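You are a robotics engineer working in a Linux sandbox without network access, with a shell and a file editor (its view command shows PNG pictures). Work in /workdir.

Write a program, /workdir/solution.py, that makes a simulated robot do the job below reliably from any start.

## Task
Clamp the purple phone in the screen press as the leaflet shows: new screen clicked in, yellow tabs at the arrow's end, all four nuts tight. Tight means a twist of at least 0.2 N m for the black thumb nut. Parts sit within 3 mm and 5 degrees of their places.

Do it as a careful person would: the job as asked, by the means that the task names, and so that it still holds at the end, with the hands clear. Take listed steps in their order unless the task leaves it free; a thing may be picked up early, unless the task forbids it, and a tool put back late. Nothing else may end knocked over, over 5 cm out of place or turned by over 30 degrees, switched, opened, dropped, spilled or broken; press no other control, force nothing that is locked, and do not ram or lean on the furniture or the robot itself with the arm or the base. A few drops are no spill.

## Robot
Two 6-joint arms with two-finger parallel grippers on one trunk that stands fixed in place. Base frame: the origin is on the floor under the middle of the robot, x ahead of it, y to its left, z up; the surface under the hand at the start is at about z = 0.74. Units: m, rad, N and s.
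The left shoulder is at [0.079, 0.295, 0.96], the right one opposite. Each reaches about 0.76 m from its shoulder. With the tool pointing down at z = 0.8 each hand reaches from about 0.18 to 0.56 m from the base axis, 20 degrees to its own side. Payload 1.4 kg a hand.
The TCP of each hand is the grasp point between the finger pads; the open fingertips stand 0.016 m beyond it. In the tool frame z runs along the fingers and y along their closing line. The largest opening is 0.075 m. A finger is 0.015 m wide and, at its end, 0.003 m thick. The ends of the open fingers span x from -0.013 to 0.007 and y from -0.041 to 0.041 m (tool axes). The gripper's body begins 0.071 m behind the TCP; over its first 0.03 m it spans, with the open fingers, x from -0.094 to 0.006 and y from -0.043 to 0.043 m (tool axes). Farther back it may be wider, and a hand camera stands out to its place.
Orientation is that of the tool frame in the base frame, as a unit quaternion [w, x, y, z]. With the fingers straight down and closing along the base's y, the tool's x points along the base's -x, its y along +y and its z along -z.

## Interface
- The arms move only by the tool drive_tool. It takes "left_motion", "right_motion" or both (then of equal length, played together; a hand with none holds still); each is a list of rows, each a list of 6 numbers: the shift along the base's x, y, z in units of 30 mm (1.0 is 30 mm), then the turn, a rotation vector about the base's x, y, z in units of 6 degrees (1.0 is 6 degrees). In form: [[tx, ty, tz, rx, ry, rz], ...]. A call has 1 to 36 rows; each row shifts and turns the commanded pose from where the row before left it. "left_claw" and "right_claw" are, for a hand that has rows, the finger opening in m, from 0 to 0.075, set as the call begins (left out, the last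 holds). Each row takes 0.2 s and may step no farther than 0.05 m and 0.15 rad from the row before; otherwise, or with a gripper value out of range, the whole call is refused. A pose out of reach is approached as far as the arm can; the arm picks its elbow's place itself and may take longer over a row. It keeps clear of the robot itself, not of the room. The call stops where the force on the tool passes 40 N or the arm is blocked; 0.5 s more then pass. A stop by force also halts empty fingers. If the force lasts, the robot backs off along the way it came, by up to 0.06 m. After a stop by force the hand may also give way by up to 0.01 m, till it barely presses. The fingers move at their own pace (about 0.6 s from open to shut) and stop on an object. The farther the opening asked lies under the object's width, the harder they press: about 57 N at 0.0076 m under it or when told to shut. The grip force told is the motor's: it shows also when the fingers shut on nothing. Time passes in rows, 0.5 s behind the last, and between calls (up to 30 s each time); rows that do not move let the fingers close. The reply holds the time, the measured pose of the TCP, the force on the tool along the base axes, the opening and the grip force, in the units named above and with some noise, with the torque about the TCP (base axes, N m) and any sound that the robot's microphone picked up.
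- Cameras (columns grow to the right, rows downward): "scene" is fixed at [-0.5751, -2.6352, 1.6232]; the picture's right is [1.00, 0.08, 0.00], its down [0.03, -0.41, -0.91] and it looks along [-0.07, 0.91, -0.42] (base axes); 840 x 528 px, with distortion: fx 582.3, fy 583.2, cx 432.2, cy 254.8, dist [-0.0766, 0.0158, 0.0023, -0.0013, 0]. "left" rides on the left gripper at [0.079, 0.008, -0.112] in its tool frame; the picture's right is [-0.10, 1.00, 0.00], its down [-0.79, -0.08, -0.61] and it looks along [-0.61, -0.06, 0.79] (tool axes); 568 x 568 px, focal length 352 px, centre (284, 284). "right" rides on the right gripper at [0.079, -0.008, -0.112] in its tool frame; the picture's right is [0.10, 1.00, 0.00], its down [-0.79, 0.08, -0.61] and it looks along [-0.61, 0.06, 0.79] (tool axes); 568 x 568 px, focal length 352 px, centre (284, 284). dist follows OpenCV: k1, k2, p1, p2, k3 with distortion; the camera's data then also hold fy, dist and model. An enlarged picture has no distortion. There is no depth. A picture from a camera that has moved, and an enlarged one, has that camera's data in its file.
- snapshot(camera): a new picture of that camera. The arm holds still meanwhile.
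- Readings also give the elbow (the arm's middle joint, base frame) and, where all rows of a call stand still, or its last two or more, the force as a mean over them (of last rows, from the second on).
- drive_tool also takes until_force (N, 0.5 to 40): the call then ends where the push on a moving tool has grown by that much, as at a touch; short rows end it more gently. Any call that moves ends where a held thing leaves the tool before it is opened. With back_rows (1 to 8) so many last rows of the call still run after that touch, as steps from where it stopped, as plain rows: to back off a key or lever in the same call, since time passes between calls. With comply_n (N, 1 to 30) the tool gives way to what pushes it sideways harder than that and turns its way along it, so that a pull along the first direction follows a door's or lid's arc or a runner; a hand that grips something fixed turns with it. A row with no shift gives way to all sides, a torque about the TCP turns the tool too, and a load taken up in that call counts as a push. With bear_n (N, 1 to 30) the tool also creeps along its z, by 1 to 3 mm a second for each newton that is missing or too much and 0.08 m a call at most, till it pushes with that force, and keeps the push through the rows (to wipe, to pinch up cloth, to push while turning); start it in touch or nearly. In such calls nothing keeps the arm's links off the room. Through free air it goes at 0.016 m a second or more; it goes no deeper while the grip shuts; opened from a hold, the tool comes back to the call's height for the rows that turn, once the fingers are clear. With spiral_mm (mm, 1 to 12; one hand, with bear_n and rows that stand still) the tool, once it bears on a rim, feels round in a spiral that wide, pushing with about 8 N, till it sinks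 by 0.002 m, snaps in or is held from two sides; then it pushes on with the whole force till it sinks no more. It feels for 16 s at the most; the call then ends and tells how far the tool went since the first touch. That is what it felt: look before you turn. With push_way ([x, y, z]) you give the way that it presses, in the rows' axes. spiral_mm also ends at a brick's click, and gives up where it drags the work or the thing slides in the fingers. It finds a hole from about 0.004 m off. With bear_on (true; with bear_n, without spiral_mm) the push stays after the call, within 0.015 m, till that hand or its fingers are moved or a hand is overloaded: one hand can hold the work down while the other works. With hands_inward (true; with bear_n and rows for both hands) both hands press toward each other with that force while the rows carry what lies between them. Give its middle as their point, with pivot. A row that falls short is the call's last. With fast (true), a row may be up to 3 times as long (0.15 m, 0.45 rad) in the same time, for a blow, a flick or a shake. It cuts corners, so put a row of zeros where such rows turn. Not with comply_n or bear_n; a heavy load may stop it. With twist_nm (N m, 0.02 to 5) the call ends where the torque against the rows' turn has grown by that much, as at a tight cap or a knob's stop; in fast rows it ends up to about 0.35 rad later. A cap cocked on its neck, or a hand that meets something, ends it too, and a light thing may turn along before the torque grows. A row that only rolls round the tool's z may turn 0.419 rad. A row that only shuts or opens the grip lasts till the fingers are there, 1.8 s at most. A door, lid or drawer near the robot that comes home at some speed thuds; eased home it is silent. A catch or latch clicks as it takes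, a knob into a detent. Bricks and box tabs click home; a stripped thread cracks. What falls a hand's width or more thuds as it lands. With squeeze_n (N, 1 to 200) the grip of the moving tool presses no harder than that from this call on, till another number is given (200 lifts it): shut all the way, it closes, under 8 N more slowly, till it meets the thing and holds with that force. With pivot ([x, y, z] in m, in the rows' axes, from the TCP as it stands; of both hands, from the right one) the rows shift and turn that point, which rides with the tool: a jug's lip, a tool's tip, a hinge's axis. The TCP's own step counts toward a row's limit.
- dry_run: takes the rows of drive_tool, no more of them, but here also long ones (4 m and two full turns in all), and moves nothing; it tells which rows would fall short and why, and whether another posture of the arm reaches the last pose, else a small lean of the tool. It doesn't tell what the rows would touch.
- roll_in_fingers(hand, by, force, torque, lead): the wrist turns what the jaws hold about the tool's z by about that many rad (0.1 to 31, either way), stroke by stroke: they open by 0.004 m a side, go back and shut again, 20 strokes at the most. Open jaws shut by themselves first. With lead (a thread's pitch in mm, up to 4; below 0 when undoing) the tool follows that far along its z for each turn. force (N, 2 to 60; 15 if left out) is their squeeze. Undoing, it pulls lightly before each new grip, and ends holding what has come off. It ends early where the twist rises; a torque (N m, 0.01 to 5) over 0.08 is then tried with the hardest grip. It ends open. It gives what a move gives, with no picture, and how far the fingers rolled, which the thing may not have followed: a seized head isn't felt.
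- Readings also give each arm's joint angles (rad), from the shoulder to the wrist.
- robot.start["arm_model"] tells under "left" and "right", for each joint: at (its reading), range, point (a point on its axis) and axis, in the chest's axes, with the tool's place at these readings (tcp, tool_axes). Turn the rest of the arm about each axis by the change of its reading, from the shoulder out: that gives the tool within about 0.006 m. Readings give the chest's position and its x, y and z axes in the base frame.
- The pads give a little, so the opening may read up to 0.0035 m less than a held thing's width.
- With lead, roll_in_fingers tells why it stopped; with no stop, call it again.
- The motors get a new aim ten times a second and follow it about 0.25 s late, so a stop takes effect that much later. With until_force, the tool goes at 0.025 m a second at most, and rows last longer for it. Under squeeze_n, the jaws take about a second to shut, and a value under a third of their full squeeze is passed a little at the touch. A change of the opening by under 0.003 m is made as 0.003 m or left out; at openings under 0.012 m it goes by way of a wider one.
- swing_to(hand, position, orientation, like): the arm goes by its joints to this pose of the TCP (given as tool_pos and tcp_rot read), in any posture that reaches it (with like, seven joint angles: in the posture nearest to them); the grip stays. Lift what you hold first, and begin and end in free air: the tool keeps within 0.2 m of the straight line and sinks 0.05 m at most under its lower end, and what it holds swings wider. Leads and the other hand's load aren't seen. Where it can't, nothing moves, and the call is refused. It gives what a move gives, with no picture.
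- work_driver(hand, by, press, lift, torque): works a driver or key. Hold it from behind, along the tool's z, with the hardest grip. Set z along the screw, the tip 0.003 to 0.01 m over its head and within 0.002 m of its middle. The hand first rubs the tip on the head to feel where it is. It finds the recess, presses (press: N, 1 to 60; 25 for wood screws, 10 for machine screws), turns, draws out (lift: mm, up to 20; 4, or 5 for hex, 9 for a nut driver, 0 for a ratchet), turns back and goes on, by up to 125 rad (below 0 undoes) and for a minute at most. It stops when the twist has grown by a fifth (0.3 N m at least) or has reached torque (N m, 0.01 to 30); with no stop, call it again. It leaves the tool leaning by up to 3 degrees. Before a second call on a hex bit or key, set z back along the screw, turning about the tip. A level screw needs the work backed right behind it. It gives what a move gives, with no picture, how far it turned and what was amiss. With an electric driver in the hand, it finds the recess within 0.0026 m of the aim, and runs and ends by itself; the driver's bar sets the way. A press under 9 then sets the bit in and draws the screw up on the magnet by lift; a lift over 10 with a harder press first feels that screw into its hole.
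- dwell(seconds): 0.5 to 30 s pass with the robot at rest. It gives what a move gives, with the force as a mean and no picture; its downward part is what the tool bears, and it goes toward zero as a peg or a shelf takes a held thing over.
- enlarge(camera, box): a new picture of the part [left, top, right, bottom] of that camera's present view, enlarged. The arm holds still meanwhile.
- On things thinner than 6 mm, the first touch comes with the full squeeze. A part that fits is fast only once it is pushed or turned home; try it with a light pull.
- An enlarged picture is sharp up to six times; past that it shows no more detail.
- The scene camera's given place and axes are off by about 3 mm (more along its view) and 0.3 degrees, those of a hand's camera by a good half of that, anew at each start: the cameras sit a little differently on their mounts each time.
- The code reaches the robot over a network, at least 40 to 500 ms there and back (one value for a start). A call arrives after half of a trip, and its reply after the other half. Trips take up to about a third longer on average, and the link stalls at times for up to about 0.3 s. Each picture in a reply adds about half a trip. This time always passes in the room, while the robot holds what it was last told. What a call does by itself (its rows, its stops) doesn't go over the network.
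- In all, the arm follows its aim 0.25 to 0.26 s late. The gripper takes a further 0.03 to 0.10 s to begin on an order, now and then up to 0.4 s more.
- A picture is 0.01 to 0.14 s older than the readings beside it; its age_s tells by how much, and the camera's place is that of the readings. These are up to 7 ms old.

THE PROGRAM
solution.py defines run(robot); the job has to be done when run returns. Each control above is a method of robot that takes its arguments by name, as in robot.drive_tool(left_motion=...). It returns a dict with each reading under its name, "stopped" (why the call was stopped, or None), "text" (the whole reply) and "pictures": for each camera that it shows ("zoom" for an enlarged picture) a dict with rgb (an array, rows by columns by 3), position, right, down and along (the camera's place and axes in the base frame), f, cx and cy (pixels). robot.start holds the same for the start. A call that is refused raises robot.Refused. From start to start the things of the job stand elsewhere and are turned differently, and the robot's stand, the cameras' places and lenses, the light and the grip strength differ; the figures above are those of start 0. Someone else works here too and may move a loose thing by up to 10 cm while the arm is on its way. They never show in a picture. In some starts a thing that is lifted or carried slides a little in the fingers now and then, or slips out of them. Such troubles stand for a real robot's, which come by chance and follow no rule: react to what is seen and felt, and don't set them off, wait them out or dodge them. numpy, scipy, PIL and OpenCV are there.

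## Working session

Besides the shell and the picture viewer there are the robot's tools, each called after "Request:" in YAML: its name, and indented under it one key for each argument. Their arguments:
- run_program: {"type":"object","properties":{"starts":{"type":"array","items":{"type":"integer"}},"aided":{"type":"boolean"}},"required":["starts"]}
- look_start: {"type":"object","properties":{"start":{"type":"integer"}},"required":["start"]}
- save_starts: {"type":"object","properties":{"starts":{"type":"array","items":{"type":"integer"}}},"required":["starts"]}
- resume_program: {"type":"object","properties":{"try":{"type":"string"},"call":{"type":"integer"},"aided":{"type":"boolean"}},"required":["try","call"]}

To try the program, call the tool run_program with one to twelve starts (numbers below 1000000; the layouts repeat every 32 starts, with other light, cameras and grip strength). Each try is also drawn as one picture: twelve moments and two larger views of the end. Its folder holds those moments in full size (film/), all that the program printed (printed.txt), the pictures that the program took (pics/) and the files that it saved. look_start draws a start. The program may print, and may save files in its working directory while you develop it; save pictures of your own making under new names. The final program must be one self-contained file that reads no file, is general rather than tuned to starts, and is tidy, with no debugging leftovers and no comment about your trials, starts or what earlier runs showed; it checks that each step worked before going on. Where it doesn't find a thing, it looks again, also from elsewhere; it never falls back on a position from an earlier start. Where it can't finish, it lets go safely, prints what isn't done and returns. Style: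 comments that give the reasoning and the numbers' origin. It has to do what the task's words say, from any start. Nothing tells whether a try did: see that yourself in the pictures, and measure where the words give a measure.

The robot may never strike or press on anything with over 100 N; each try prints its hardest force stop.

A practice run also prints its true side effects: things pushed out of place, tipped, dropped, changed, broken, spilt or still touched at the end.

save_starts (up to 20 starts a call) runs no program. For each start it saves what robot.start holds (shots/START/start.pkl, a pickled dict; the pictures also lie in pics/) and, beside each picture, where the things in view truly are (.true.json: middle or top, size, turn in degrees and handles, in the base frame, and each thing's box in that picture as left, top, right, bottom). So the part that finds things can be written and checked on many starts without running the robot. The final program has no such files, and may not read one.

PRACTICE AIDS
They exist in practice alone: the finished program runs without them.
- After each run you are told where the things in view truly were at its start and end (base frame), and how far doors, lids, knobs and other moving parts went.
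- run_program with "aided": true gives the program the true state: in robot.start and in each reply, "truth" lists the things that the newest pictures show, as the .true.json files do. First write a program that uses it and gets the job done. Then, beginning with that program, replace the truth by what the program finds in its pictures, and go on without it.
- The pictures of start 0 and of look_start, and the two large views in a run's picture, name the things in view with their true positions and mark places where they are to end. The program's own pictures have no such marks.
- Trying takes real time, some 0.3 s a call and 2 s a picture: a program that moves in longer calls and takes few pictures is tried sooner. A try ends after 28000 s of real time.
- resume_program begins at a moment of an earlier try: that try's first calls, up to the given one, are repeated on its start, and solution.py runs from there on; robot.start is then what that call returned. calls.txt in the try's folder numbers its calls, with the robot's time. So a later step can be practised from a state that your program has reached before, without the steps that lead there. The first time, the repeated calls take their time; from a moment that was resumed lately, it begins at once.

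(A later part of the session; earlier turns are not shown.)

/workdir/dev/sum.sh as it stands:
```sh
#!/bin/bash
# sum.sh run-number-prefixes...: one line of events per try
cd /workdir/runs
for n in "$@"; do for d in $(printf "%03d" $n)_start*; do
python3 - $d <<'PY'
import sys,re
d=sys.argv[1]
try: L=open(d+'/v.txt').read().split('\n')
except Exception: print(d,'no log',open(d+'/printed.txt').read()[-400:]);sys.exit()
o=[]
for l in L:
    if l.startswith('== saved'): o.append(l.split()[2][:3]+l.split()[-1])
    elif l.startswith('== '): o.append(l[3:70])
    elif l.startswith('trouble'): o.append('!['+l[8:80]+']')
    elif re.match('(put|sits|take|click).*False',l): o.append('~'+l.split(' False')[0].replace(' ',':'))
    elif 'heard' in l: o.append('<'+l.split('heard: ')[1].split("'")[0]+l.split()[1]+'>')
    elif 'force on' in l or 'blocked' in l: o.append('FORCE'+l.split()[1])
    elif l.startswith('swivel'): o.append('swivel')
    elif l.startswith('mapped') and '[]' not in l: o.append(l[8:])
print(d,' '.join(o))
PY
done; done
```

Request:
run_program:
  starts: [29,30,23,2,7,25,0,6,9,11]

```text
start 29: the program ran to its end; ended at 662 s after 305 calls; force stops 0; side effects: none; picture: runs/055_start29/film.png
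truly, at the start (base frame, m): screen press base middle [0.563, 0.185, 0.775], turned -3.0 degrees; purple phone middle [0.46, 0.544, 0.756], turned -97.0 degrees; yellow cushion pad middle [0.639, 0.523, 0.756], turned -97.0 degrees; pressure plate middle [0.661, -0.025, 0.757], turned -94.0 degrees; blue end stop middle [0.46, 0.316, 0.753], turned -11.0 degrees; red clamp bar middle [0.587, -0.02, 0.757], turned -94.0 degrees; blue end stop middle [0.4, 0.218, 0.753], turned -5.0 degrees; red clamp bar middle [0.532, -0.016, 0.757], turned -94.0 degrees; new black screen middle [0.55, 0.534, 0.753], turned -97.0 degrees; black thumb nut middle [0.549, 0.078, 0.753], turned 15.0 degrees; black thumb nut middle [0.462, 0.055, 0.753], turned -104.0 degrees; black thumb nut middle [0.384, -0.023, 0.748], turned 157.0 degrees; black thumb nut middle [0.46, -0.183, 0.748], turned -175.0 degrees; clamp rest middle [0.572, -0.019, 0.746], turned -94.0 degrees; phone rest middle [0.55, 0.534, 0.746], turned -97.0 degrees
truly, at the end (base frame, m): screen press base middle [0.531, 0.186, 0.775], turned 14.0 degrees; purple phone middle [0.532, 0.187, 0.766], turned 14.0 degrees; yellow cushion pad middle [0.533, 0.185, 0.775], turned -166.0 degrees; pressure plate middle [0.661, -0.025, 0.757], turned -94.0 degrees; blue end stop middle [0.465, 0.169, 0.769], turned -164.0 degrees; red clamp bar middle [0.587, -0.02, 0.757], turned -94.0 degrees; blue end stop middle [0.598, 0.203, 0.769], turned 14.0 degrees; red clamp bar middle [0.532, -0.016, 0.757], turned -94.0 degrees; black thumb nut middle [0.549, 0.078, 0.753], turned 15.0 degrees; black thumb nut middle [0.462, 0.055, 0.753], turned -104.0 degrees; black thumb nut middle [0.384, -0.023, 0.748], turned 157.0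 degrees; black thumb nut middle [0.46, -0.183, 0.748], turned -175.0 degrees; phone rest middle [0.55, 0.534, 0.746], turned -97.0 degrees; knurled thumb screw middle [0.558, -0.635, 0.783], turned -90.0 degrees; screw stand middle [0.638, -0.49, 0.746], turned -90.0 degrees; yellow rear shell middle [0.558, -0.69, 0.771], turned -90.0 degrees

start 30: the program ran to its end; ended at 5537 s after 2072 calls; force stops 0; side effects: none; picture: runs/055_start30/film.png
truly, at the start (base frame, m): screen press base middle [0.6, 0.057, 0.775], turned -4.0 degrees; purple phone middle [0.466, 0.343, 0.756], turned -83.0 degrees; yellow cushion pad middle [0.644, 0.365, 0.756], turned -83.0 degrees; pressure plate middle [0.658, -0.21, 0.757], turned -95.0 degrees; blue end stop middle [0.449, 0.16, 0.753], turned 170.0 degrees; red clamp bar middle [0.583, -0.204, 0.757], turned -95.0 degrees; blue end stop middle [0.413, 0.04, 0.753], turned -55.0 degrees; red clamp bar middle [0.528, -0.199, 0.757], turned -95.0 degrees; new black screen middle [0.555, 0.354, 0.753], turned -83.0 degrees; black thumb nut middle [0.385, -0.034, 0.748], turned -6.0 degrees; black thumb nut middle [0.451, -0.029, 0.748], turned -21.0 degrees; black thumb nut middle [0.384, -0.146, 0.748], turned -37.0 degrees; black thumb nut middle [0.529, -0.292, 0.753], turned 51.0 degrees; clamp rest middle [0.568, -0.202, 0.746], turned -95.0 degrees; phone rest middle [0.555, 0.354, 0.746], turned -83.0 degrees
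truly, at the end (base frame, m): screen press base middle [0.56, 0.059, 0.775], turned 17.0 degrees; purple phone middle [0.561, 0.06, 0.766], turned 17.0 degrees; yellow cushion pad middle [0.559, 0.059, 0.774], turned 17.0 degrees; pressure plate middle [0.562, 0.06, 0.783], turned -163.0 degrees; blue end stop middle [0.626, 0.079, 0.769], turned 17.0 degrees; red clamp bar middle [0.527, 0.049, 0.793], turned -73.0 degrees; blue end stop middle [0.494, 0.039, 0.769], turned -163.0 degrees; red clamp bar middle [0.594, 0.07, 0.793], turned -73.0 degrees; new black screen middle [0.561, 0.06, 0.769], turned 17.0 degrees; black thumb nut middle [0.581, 0.114, 0.807], turned -127.0 degrees; black thumb nut middle [0.608, 0.026, 0.807], turned -69.0 degrees; black thumb nut middle [0.539, 0.005, 0.807], turned 107.0 degrees; black thumb nut middle [0.513, 0.093, 0.807], turned 5.0 degrees; phone rest middle [0.555, 0.354, 0.746], turned -83.0 degrees; clamp rest middle [0.568, -0.202, 0.746], turned -95.0 degrees

start 23: the program ran to its end; ended at 942 s after 451 calls; force stops 0; side effects: none; picture: runs/055_start23/film.png
truly, at the start (base frame, m): screen press base middle [0.544, 0.088, 0.775], turned -8.0 degrees; purple phone middle [0.411, 0.328, 0.756], turned -70.0 degrees; yellow cushion pad middle [0.58, 0.389, 0.756], turned -70.0 degrees; pressure plate middle [0.596, -0.238, 0.757], turned -95.0 degrees; blue end stop middle [0.348, 0.133, 0.753], turned -105.0 degrees; red clamp bar middle [0.522, -0.231, 0.757], turned -95.0 degrees; blue end stop middle [0.383, 0.02, 0.753], turned 19.0 degrees; red clamp bar middle [0.467, -0.226, 0.757], turned -95.0 degrees; new black screen middle [0.496, 0.358, 0.753], turned -70.0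 degrees; black thumb nut middle [0.593, -0.025, 0.748], turned 77.0 degrees; black thumb nut middle [0.399, -0.176, 0.753], turned 38.0 degrees; black thumb nut middle [0.405, -0.248, 0.753], turned -95.0 degrees; black thumb nut middle [0.537, -0.36, 0.753], turned -179.0 degrees; clamp rest middle [0.507, -0.23, 0.746], turned -95.0 degrees; phone rest middle [0.496, 0.358, 0.746], turned -70.0 degrees
truly, at the end (base frame, m): screen press base middle [0.507, 0.096, 0.775], turned 2.0 degrees; purple phone middle [0.506, 0.096, 0.766], turned 2.0 degrees; yellow cushion pad middle [0.507, 0.096, 0.775], turned 3.0 degrees; pressure plate middle [0.507, 0.096, 0.783], turned -178.0 degrees; blue end stop middle [0.438, 0.093, 0.769], turned -177.0 degrees; red clamp bar middle [0.471, 0.095, 0.793], turned -88.0 degrees; blue end stop middle [0.576, 0.099, 0.769], turned 2.0 degrees; red clamp bar middle [0.543, 0.097, 0.793], turned 92.0 degrees; black thumb nut middle [0.545, 0.051, 0.813], turned 93.0 degrees; black thumb nut middle [0.399, -0.176, 0.753], turned 38.0 degrees; black thumb nut middle [0.405, -0.248, 0.753], turned -95.0 degrees; black thumb nut middle [0.537, -0.36, 0.753], turned -179.0 degrees; phone rest middle [0.496, 0.358, 0.746], turned -70.0 degrees; clamp rest middle [0.507, -0.23, 0.746], turned -95.0 degrees; screw stand middle [0.588, -0.64, 0.746], turned -90.0 degrees

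start 2: the program ran to its end; ended at 2849 s after 1232 calls; force stops 0; side effects: none; picture: runs/055_start2/film.png
truly, at the start (base frame, m): screen press base middle [0.49, 0.186, 0.775], turned 114.0 degrees; purple phone middle [0.386, 0.473, 0.756], turned -89.0 degrees; yellow cushion pad middle [0.566, 0.475, 0.756], turned -89.0 degrees; pressure plate middle [0.538, -0.13, 0.757], turned -104.0 degrees; blue end stop middle [0.331, 0.291, 0.753], turned 73.0 degrees; red clamp bar middle [0.465, -0.111, 0.757], turned -104.0 degrees; blue end stop middle [0.342, 0.103, 0.753], turned 52.0 degrees; red clamp bar middle [0.412, -0.098, 0.757], turned -104.0 degrees; new black screen middle [0.476, 0.474, 0.753], turned -89.0 degrees; black thumb nut middle [0.32, -0.017, 0.751], turned -86.0 degrees; black thumb nut middle [0.349, -0.069, 0.753], turned 171.0 degrees; black thumb nut middle [0.347, -0.11, 0.753], turned -104.0 degrees; black thumb nut middle [0.256, -0.152, 0.748], turned 59.0 degrees; clamp rest middle [0.451, -0.107, 0.746], turned -104.0 degrees; phone rest middle [0.476, 0.474, 0.746], turned -89.0 degrees
truly, at the end (base frame, m): screen press base middle [0.49, 0.186, 0.775], turned 114.0 degrees; purple phone middle [0.491, 0.187, 0.766], turned 114.0 degrees; yellow cushion pad middle [0.49, 0.188, 0.774], turned -66.0 degrees; pressure plate middle [0.491, 0.187, 0.783], turned -66.0 degrees; blue end stop middle [0.463, 0.249, 0.769], turned 114.0 degrees; red clamp bar middle [0.476, 0.22, 0.793], turned 24.0 degrees; blue end stop middle [0.519, 0.124, 0.769], turned -66.0 degrees; red clamp bar middle [0.504, 0.154, 0.793], turned 24.0 degrees; new black screen middle [0.491, 0.187, 0.769], turned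 114.0 degrees; black thumb nut middle [0.547, 0.172, 0.806], turned -143.0 degrees; black thumb nut middle [0.517, 0.238, 0.806], turned -108.0 degrees; black thumb nut middle [0.463, 0.135, 0.807], turned -13.0 degrees; black thumb nut middle [0.434, 0.2, 0.807], turned 137.0 degrees; phone rest middle [0.476, 0.474, 0.746], turned -89.0 degrees; knurled thumb screw middle [0.458, -0.685, 0.783], turned -90.0 degrees; screw stand middle [0.538, -0.54, 0.746], turned -90.0 degrees

start 7: the program ran to its end; ended at 5416 s after 2047 calls; force stops 0; side effects: none; picture: runs/055_start7/film.png
truly, at the start (base frame, m): screen press base middle [0.563, 0.097, 0.775], turned -77.0 degrees; purple phone middle [0.405, 0.348, 0.756], turned -69.0 degrees; yellow cushion pad middle [0.573, 0.413, 0.756], turned -69.0 degrees; pressure plate middle [0.593, -0.18, 0.757], turned -90.0 degrees; blue end stop middle [0.414, 0.12, 0.753], turned 48.0 degrees; red clamp bar middle [0.518, -0.18, 0.757], turned -90.0 degrees; blue end stop middle [0.386, 0.012, 0.753], turned -14.0 degrees; red clamp bar middle [0.463, -0.18, 0.757], turned -90.0 degrees; new black screen middle [0.489, 0.38, 0.753], turned -69.0 degrees; black thumb nut middle [0.32, -0.1, 0.748], turned -151.0 degrees; black thumb nut middle [0.331, -0.157, 0.748], turned 20.0 degrees; black thumb nut middle [0.332, -0.218, 0.748], turned -26.0 degrees; black thumb nut middle [0.522, -0.317, 0.748], turned 151.0 degrees; clamp rest middle [0.503, -0.18, 0.746], turned -90.0 degrees; phone rest middle [0.489, 0.38, 0.746], turned -69.0 degrees
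truly, at the end (base frame, m): screen press base middle [0.563, 0.097, 0.775], turned -77.0 degrees; purple phone middle [0.564, 0.097, 0.766], turned -77.0 degrees; yellow cushion pad middle [0.564, 0.099, 0.774], turned -78.0 degrees; pressure plate middle [0.563, 0.098, 0.783], turned -78.0 degrees; blue end stop middle [0.548, 0.164, 0.769], turned 103.0 degrees; red clamp bar middle [0.571, 0.063, 0.793], turned -167.0 degrees; blue end stop middle [0.578, 0.03, 0.769], turned -78.0 degrees; red clamp bar middle [0.555, 0.132, 0.793], turned 12.0 degrees; new black screen middle [0.564, 0.097, 0.769], turned -77.0 degrees; black thumb nut middle [0.616, 0.072, 0.807], turned -23.0 degrees; black thumb nut middle [0.6, 0.142, 0.807], turned -127.0 degrees; black thumb nut middle [0.526, 0.052, 0.807], turned -114.0 degrees; black thumb nut middle [0.51, 0.122, 0.807], turned 67.0 degrees; phone rest middle [0.489, 0.38, 0.746], turned -69.0 degrees; clamp rest middle [0.503, -0.18, 0.746], turned -90.0 degrees; screw stand middle [0.588, -0.64, 0.746], turned -90.0 degrees

start 25: the program ran to its end; ended at 376 s after 164 calls; force stops 0; side effects: none; picture: runs/055_start25/film.png
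truly, at the start (base frame, m): screen press base middle [0.563, 0.297, 0.775], turned 78.0 degrees; purple phone middle [0.409, 0.562, 0.756], turned -89.0 degrees; yellow cushion pad middle [0.589, 0.564, 0.756], turned -89.0 degrees; pressure plate middle [0.602, 0.028, 0.757], turned -88.0 degrees; blue end stop middle [0.358, 0.375, 0.753], turned -100.0 degrees; red clamp bar middle [0.527, 0.026, 0.757], turned -88.0 degrees; blue end stop middle [0.337, 0.129, 0.753], turned -10.0 degrees; red clamp bar middle [0.472, 0.024, 0.757], turned -88.0 degrees; new black screen middle [0.499, 0.563, 0.753], turned -89.0 degrees; black thumb nut middle [0.432, 0.065, 0.753], turned -71.0 degrees; black thumb nut middle [0.386, 0.034, 0.753], turned 99.0 degrees; black thumb nut middle [0.321, -0.114, 0.748], turned -40.0 degrees; black thumb nut middle [0.519, -0.11, 0.748], turned -175.0 degrees; clamp rest middle [0.512, 0.026, 0.746], turned -88.0 degrees; phone rest middle [0.499, 0.563, 0.746], turned -89.0 degrees
truly, at the end (base frame, m): screen press base middle [0.563, 0.297, 0.775], turned 78.0 degrees; purple phone middle [0.558, 0.299, 0.78], turned 71.0 degrees; pressure plate middle [0.602, 0.028, 0.757], turned -88.0 degrees; blue end stop middle [0.577, 0.364, 0.769], turned 78.0 degrees; red clamp bar middle [0.527, 0.026, 0.757], turned -88.0 degrees; blue end stop middle [0.547, 0.23, 0.769], turned -102.0 degrees; red clamp bar middle [0.472, 0.024, 0.757], turned -88.0 degrees; new black screen middle [0.499, 0.563, 0.753], turned -89.0 degrees; black thumb nut middle [0.432, 0.065, 0.753], turned -71.0 degrees; black thumb nut middle [0.386, 0.034, 0.753], turned 99.0 degrees; black thumb nut middle [0.321, -0.114, 0.748], turned -40.0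 degrees; black thumb nut middle [0.519, -0.11, 0.748], turned -175.0 degrees; knurled thumb screw middle [0.508, -0.585, 0.783], turned -90.0 degrees; phone rest middle [0.499, 0.563, 0.746], turned -89.0 degrees; yellow rear shell middle [0.508, -0.64, 0.771], turned -90.0 degrees; rugged cellphone middle [0.508, -0.64, 0.766], turned -90.0 degrees

start 0: the program ran to its end; ended at 2873 s after 1194 calls; force stops 0; side effects: none; picture: runs/055_start0/film.png
truly, at the start (base frame, m): screen press base middle [0.524, 0.173, 0.775], turned -76.0 degrees; purple phone middle [0.328, 0.431, 0.756], turned -87.0 degrees; yellow cushion pad middle [0.508, 0.441, 0.756], turned -87.0 degrees; pressure plate middle [0.558, -0.112, 0.757], turned -96.0 degrees; blue end stop middle [0.381, 0.167, 0.753], turned -36.0 degrees; red clamp bar middle [0.484, -0.105, 0.757], turned -96.0 degrees; blue end stop middle [0.292, 0.186, 0.753], turned 172.0 degrees; red clamp bar middle [0.429, -0.099, 0.757], turned -96.0 degrees; new black screen middle [0.418, 0.436, 0.753], turned -87.0 degrees; black thumb nut middle [0.363, 0.092, 0.748], turned 56.0 degrees; black thumb nut middle [0.295, -0.012, 0.748], turned -76.0 degrees; black thumb nut middle [0.366, -0.12, 0.753], turned -96.0 degrees; black thumb nut middle [0.278, -0.194, 0.748], turned 166.0 degrees; clamp rest middle [0.469, -0.103, 0.746], turned -96.0 degrees; phone rest middle [0.418, 0.436, 0.746], turned -87.0 degrees; leaflet middle [0.753, 0.231, 0.873], turned -89.0 degrees
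truly, at the end (base frame, m): screen press base middle [0.524, 0.173, 0.775], turned -77.0 degrees; purple phone middle [0.525, 0.173, 0.766], turned -77.0 degrees; yellow cushion pad middle [0.525, 0.172, 0.774], turned 104.0 degrees; pressure plate middle [0.526, 0.172, 0.783], turned 103.0 degrees; blue end stop middle [0.541, 0.106, 0.769], turned -77.0 degrees; red clamp bar middle [0.532, 0.139, 0.793], turned -167.0 degrees; blue end stop middle [0.509, 0.24, 0.769], turned 105.0 degrees; red clamp bar middle [0.517, 0.208, 0.793], turned 13.0 degrees; black thumb nut middle [0.578, 0.149, 0.806], turned -44.0 degrees; black thumb nut middle [0.561, 0.219, 0.806], turned -131.0 degrees; black thumb nut middle [0.471, 0.198, 0.806], turned 47.0 degrees; phone rest middle [0.418, 0.436, 0.746], turned -87.0 degrees; screw stand middle [0.538, -0.54, 0.746], turned -90.0 degrees; knurled thumb screw middle [0.458, -0.685, 0.783], turned -90.0 degrees; yellow rear shell middle [0.458, -0.74, 0.771], turned -90.0 degrees; rugged cellphone middle [0.458, -0.74, 0.766], turned -90.0 degrees

start 6: the program ran to its end; ended at 2293 s after 1002 calls; force stops 0; side effects: none; picture: runs/055_start6/film.png
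truly, at the start (base frame, m): screen press base middle [0.452, 0.194, 0.775], turned 89.0 degrees; purple phone middle [0.353, 0.516, 0.756], turned -109.0 degrees; yellow cushion pad middle [0.524, 0.458, 0.756], turned -109.0 degrees; pressure plate middle [0.54, -0.107, 0.757], turned -99.0 degrees; blue end stop middle [0.318, 0.162, 0.753], turned -73.0 degrees; red clamp bar middle [0.466, -0.094, 0.757], turned -99.0 degrees; blue end stop middle [0.587, 0.13, 0.753], turned -156.0 degrees; red clamp bar middle [0.412, -0.086, 0.757], turned -99.0 degrees; new black screen middle [0.439, 0.487, 0.753], turned -109.0 degrees; black thumb nut middle [0.387, 0.038, 0.751], turned -35.0 degrees; black thumb nut middle [0.286, 0.083, 0.748], turned 25.0 degrees; black thumb nut middle [0.262, -0.109, 0.748], turned -124.0 degrees; black thumb nut middle [0.338, -0.1, 0.753], turned -72.0 degrees; clamp rest middle [0.451, -0.092, 0.746], turned -99.0 degrees; phone rest middle [0.439, 0.487, 0.746], turned -109.0 degrees; leaflet middle [0.729, 0.197, 0.873], turned -90.0 degrees
truly, at the end (base frame, m): screen press base middle [0.452, 0.194, 0.775], turned 89.0 degrees; purple phone middle [0.453, 0.194, 0.766], turned 89.0 degrees; yellow cushion pad middle [0.452, 0.193, 0.774], turned 89.0 degrees; pressure plate middle [0.453, 0.194, 0.783], turned -91.0 degrees; blue end stop middle [0.453, 0.263, 0.769], turned 91.0 degrees; red clamp bar middle [0.451, 0.158, 0.793], turned -1.0 degrees; blue end stop middle [0.451, 0.125, 0.769], turned -91.0 degrees; red clamp bar middle [0.452, 0.23, 0.793], turned -1.0 degrees; black thumb nut middle [0.497, 0.158, 0.807], turned 166.0 degrees; black thumb nut middle [0.405, 0.159, 0.806], turned -163.0 degrees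; black thumb nut middle [0.406, 0.231, 0.806], turned -104.0 degrees; phone rest middle [0.439, 0.487, 0.746], turned -109.0 degrees; knurled thumb screw middle [0.458, -0.685, 0.783], turned -90.0 degrees; screw stand middle [0.538, -0.54, 0.746], turned -90.0 degrees; yellow rear shell middle [0.458, -0.74, 0.771], turned -90.0 degrees; rugged cellphone middle [0.458, -0.74, 0.766], turned -90.0 degrees

start 9: the program ran to its end; ended at 2474 s after 1049 calls; force stops 0; side effects: none; picture: runs/055_start9/film.png
truly, at the start (base frame, m): screen press base middle [0.417, 0.177, 0.775], turned -94.0 degrees; purple phone middle [0.3, 0.482, 0.756], turned -90.0 degrees; yellow cushion pad middle [0.48, 0.483, 0.756], turned -90.0 degrees; pressure plate middle [0.494, -0.09, 0.757], turned -94.0 degrees; blue end stop middle [0.279, 0.131, 0.753], turned 112.0 degrees; red clamp bar middle [0.419, -0.085, 0.757], turned -94.0 degrees; blue end stop middle [0.218, -0.047, 0.753], turned 22.0 degrees; red clamp bar middle [0.364, -0.081, 0.757], turned -94.0 degrees; new black screen middle [0.39, 0.482, 0.753], turned -90.0 degrees; black thumb nut middle [0.279, 0.014, 0.753], turned -86.0 degrees; black thumb nut middle [0.307, -0.048, 0.753], turned -94.0 degrees; black thumb nut middle [0.314, -0.183, 0.753], turned -45.0 degrees; black thumb nut middle [0.449, -0.255, 0.748], turned -48.0 degrees; phone rest middle [0.39, 0.482, 0.746], turned -90.0 degrees; clamp rest middle [0.404, -0.084, 0.746], turned -94.0 degrees
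truly, at the end (base frame, m): screen press base middle [0.417, 0.177, 0.775], turned -94.0 degrees; purple phone middle [0.417, 0.176, 0.766], turned -94.0 degrees; yellow cushion pad middle [0.417, 0.177, 0.774], turned 86.0 degrees; pressure plate middle [0.418, 0.177, 0.783], turned -94.0 degrees; blue end stop middle [0.422, 0.246, 0.769], turned 86.0 degrees; red clamp bar middle [0.419, 0.212, 0.793], turned -4.0 degrees; blue end stop middle [0.412, 0.108, 0.769], turned -95.0 degrees; red clamp bar middle [0.413, 0.14, 0.793], turned -4.0 degrees; black thumb nut middle [0.465, 0.21, 0.807], turned 59.0 degrees; black thumb nut middle [0.46, 0.138, 0.807], turned 77.0 degrees; black thumb nut middle [0.373, 0.216, 0.806], turned 122.0 degrees; black thumb nut middle [0.368, 0.144, 0.806], turned -12.0 degrees; phone rest middle [0.39, 0.482, 0.746], turned -90.0 degrees; screw stand middle [0.488, -0.54, 0.746], turned -90.0 degrees; knurled thumb screw middle [0.408, -0.685, 0.783], turned -90.0 degrees; yellow rear shell middle [0.408, -0.74, 0.771], turned -90.0 degrees

start 11: the program ran to its end; ended at 1282 s after 582 calls; force stops 1, the hardest at 63 N; side effects: none; picture: runs/055_start11/film.png
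truly, at the start (base frame, m): screen press base middle [0.533, 0.212, 0.775], turned 88.0 degrees; purple phone middle [0.341, 0.445, 0.756], turned -82.0 degrees; yellow cushion pad middle [0.519, 0.471, 0.756], turned -82.0 degrees; pressure plate middle [0.558, -0.105, 0.757], turned -89.0 degrees; blue end stop middle [0.384, 0.174, 0.753], turned 175.0 degrees; red clamp bar middle [0.484, -0.107, 0.757], turned -89.0 degrees; blue end stop middle [0.303, 0.226, 0.753], turned -102.0 degrees; red clamp bar middle [0.429, -0.109, 0.757], turned -89.0 degrees; new black screen middle [0.43, 0.458, 0.753], turned -82.0 degrees; black thumb nut middle [0.469, 0.073, 0.748], turned 170.0 degrees; black thumb nut middle [0.308, 0.059, 0.748], turned -165.0 degrees; black thumb nut middle [0.362, -0.109, 0.753], turned 71.0 degrees; phone rest middle [0.43, 0.458, 0.746], turned -82.0 degrees; screw stand middle [0.538, -0.54, 0.746], turned -90.0 degrees; knurled thumb screw middle [0.458, -0.685, 0.783], turned -90.0 degrees; yellow rear shell middle [0.458, -0.74, 0.771], turned -90.0 degrees
truly, at the end (base frame, m): screen press base middle [0.478, 0.415, 0.784], turned 29.0 degrees; purple phone middle [0.47, 0.413, 0.775], turned 42.0 degrees; yellow cushion pad middle [0.472, 0.417, 0.784], turned -138.0 degrees; pressure plate middle [0.491, 0.433, 0.796], turned -141.0 degrees; red clamp bar middle [0.506, 0.426, 0.82], turned -53.0 degrees; blue end stop middle [0.47, 0.27, 0.755], turned 139.0 degrees; red clamp bar middle [0.447, 0.396, 0.802], turned -61.0 degrees; black thumb nut middle [0.577, 0.317, 0.748], turned -123.0 degrees; black thumb nut middle [0.604, 0.163, 0.748], turned 86.0 degrees; black thumb nut middle [0.424, 0.435, 0.824],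 turned 80.0 degrees; phone rest middle [0.43, 0.458, 0.746], turned -82.0 degrees; screw stand middle [0.538, -0.54, 0.746], turned -90.0 degrees; yellow rear shell middle [0.458, -0.74, 0.771], turned -90.0 degrees; rugged cellphone middle [0.458, -0.74, 0.766], turned -90.0 degrees; clamp rest middle [0.469, -0.108, 0.746], turned -89.0 degrees
```

```bash
cd /workdir; dev/sum.sh 55 | sed -E 's/(<pop[0-9]+> <snap[0-9]+> ){3,}/<toggles> /g'
```

```text
055_start0 sur37 bas37 sto88 ![99 lost sight of the phone] pho134 scr172 <snap179> cli181 pad206 pla268 bar326 nut444 <toggles> tig1191 DONE 1191 1973
055_start11 sur36 bas36 sto98 pho127 scr163 <snap175> cli177 pad200 pla258 bar326 nut470 <thud559> ![565 the fingers missed a nut] ![569 lost sight of the base] ![577 cannot find the press] FAILED in tighten 577 urvey, 'base': w.place_base, 'click': w.click
055_start2 sur37 bas37 ![49 lost sight of the stop] sto130 pho152 scr180 <snap189> cli191 pad211 ![240 lost sight of the plate] pla273 bar342 ~take:nut nut489 <toggles> tig1229 DONE 1229 1818
055_start23 sur38 bas76 sto151 pho174 scr198 <snap206> cli208 pad270 pla304 bar401 ![427 the nut or its place is out of reach] ![429 the nut or its place is out of reach] ![431 the nut or its place is out of reach] ![433 the nut or its place is out of reach] ![435 the nut or its place is out of reach] ![437 the nut or its place is out of reach] ![439 the nut or its place is out of reach] ![441 the nut or its place is out of reach] ![443 the nut or its place is out of reach] ![445 the nut or its place is out of reach] ![447 the nut would not go onto its place (the nut or its place is out of ] FAILED in nut 447 .get(name, lambda: w.install(name))()
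055_start25 missing ['pad'] sur37 bas37 sto100 ![112 lost sight of the phone] ![136 lost sight of the phone] ![144 the phone is out of reach] ![146 the phone is out of reach] ![148 the phone is out of reach] ![150 the phone is out of reach] ![152 the phone is out of reach] ![154 the phone is out of reach] ![156 the phone is out of reach] ![158 the phone is out of reach] ![160 the phone would not go onto its place (the phone is out of reach)] FAILED in phone 160 .tighten}.get(name, lambda: w.install(name))()
055_start29 sur37 bas75 sto136 pho185 scr248 <snap255> cli257 pad281 ![281 the plate is out of reach] ![283 the plate is out of reach] ![285 the plate is out of reach] ![287 the plate is out of reach] ![289 the plate is out of reach] ![291 the plate is out of reach] ![293 the plate is out of reach] ![295 the plate is out of reach] ![297 the plate is out of reach] ![299 the plate is out of reach] ![301 the plate would not go onto its place (the plate is out of reach)] FAILED in plate 301 .tighten}.get(name, lambda: w.install(name))()
055_start30 sur37 bas72 sto203 pho226 scr253 <snap261> cli263 swivel ~sits:pad ~sits:pad pad331 ![348 lost sight of the plate] pla399 bar509 ~take:nut ~take:nut nut675 <toggles> <snap1611> <toggles> <snap1710> <toggles> ![2069 the screen has popped out] FAILED in tighten 2069 Traceback (most recent call last):
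055_start6 missing ['plate'] sur65 bas65 sto113 pho136 scr167 <snap172> cli174 pad204 pla236 bar298 ~take:nut ~take:nut ~take:nut ~take:nut ~take:nut nut451 <pop669> <snap810> <pop811> <snap819> tig999 DONE 999 1572
055_start7 sur37 bas37 sto111 pho135 scr168 <snap176> cli178 pad225 pla279 bar334 ![381 lost sight of the nut] ~take:nut ~take:nut nut495 <pop1069> <snap1071> <pop1082> <snap1092> <snap1109> <toggles> <snap1396> <toggles> <pop1520> ~click <snap1594> <toggles> <pop1704> ~click <snap1818> <pop1819> <snap1874> <pop1875> ~click <snap1895> <toggles> <pop2043> ~click ![2044 the screen has popped out] FAILED in tighten 2044 Traceback (most recent call last):
055_start9 sur40 bas40 sto92 pho117 scr141 <snap147> cli148 pad174 pla209 bar261 nut384 <pop767> <snap768> tig1046 DONE 1046 1589
```

```bash
cd /workdir; ls dev dev/src; wc -l dev/src/*; ls runs | tail -20
```

```text
dev:
base0.py
blob.py
build.sh
bundle.py
calib.py
camerr.py
collect_arm.py
d1.py
d10.py
d11.py
d12.py
d13.py
d14.py
d15.py
d16.py
d17.py
d18.py
d2.py
d3.py
d4.py
d5.py
d6.py
d7.py
d8.py
d9.py
d_survey.py
dbg.py
ed.py
env.py
errdata.pkl
init.pkl
kin.py
kin0.py
layouts.png
layouts.py
lm.py
m.py
models0.py
multi.py
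p32.py
p40.py
p41.py
p42.py
p43.py
p44.py
p45.py
p46.py
p47.py
p48.py
p49.py
p50.py
p51.py
p52.py
p53.py
pushes.py
puts.sh
radial.pkl
resume.sh
seg.sh
show.py
slides.py
src
src_bak1
src_bak2
src_bak3
src_bak4
src_bak5
sum.sh
t1.py
t10.py
t11.py
t12.py
t13.py
t14.py
t15.py
t16.py
t17.py
t18.py
t19.py
t2.py
t20.py
t21.py
t22.py
t23.py
t24.py
t25.py
t26.py
t27.py
t28.py
t29.py
t3.py
t30.py
t31.py
t32.py
t33.py
t34.py
t35.py
t36.py
t37.py
t38.py
t39.py
t4.py
t40.py
t41.py
t42.py
t43.py
t5.py
t6.py
t7.py
t8.py
t9.py
truthworld.py
turns.sh
v.png
v1.png

dev/src:
10_geom.py
20_shapes.py
30_vision.py
40_arm.py
50_world.py
55_find.py
57_map.py
60_plan.py
70_hands.py
80_job.py
   176 dev/src/10_geom.py
   139 dev/src/20_shapes.py
   258 dev/src/30_vision.py
   229 dev/src/40_arm.py
   105 dev/src/50_world.py
   185 dev/src/55_find.py
   127 dev/src/57_map.py
   232 dev/src/60_plan.py
   405 dev/src/70_hands.py
   452 dev/src/80_job.py
  2308 total
045_start7
046_start7
047_start7
048_start7
049_start25
050_start2
051_start2
052_start2
053_start2
054_start2
055_start0
055_start11
055_start2
055_start23
055_start25
055_start29
055_start30
055_start6
055_start7
055_start9
```

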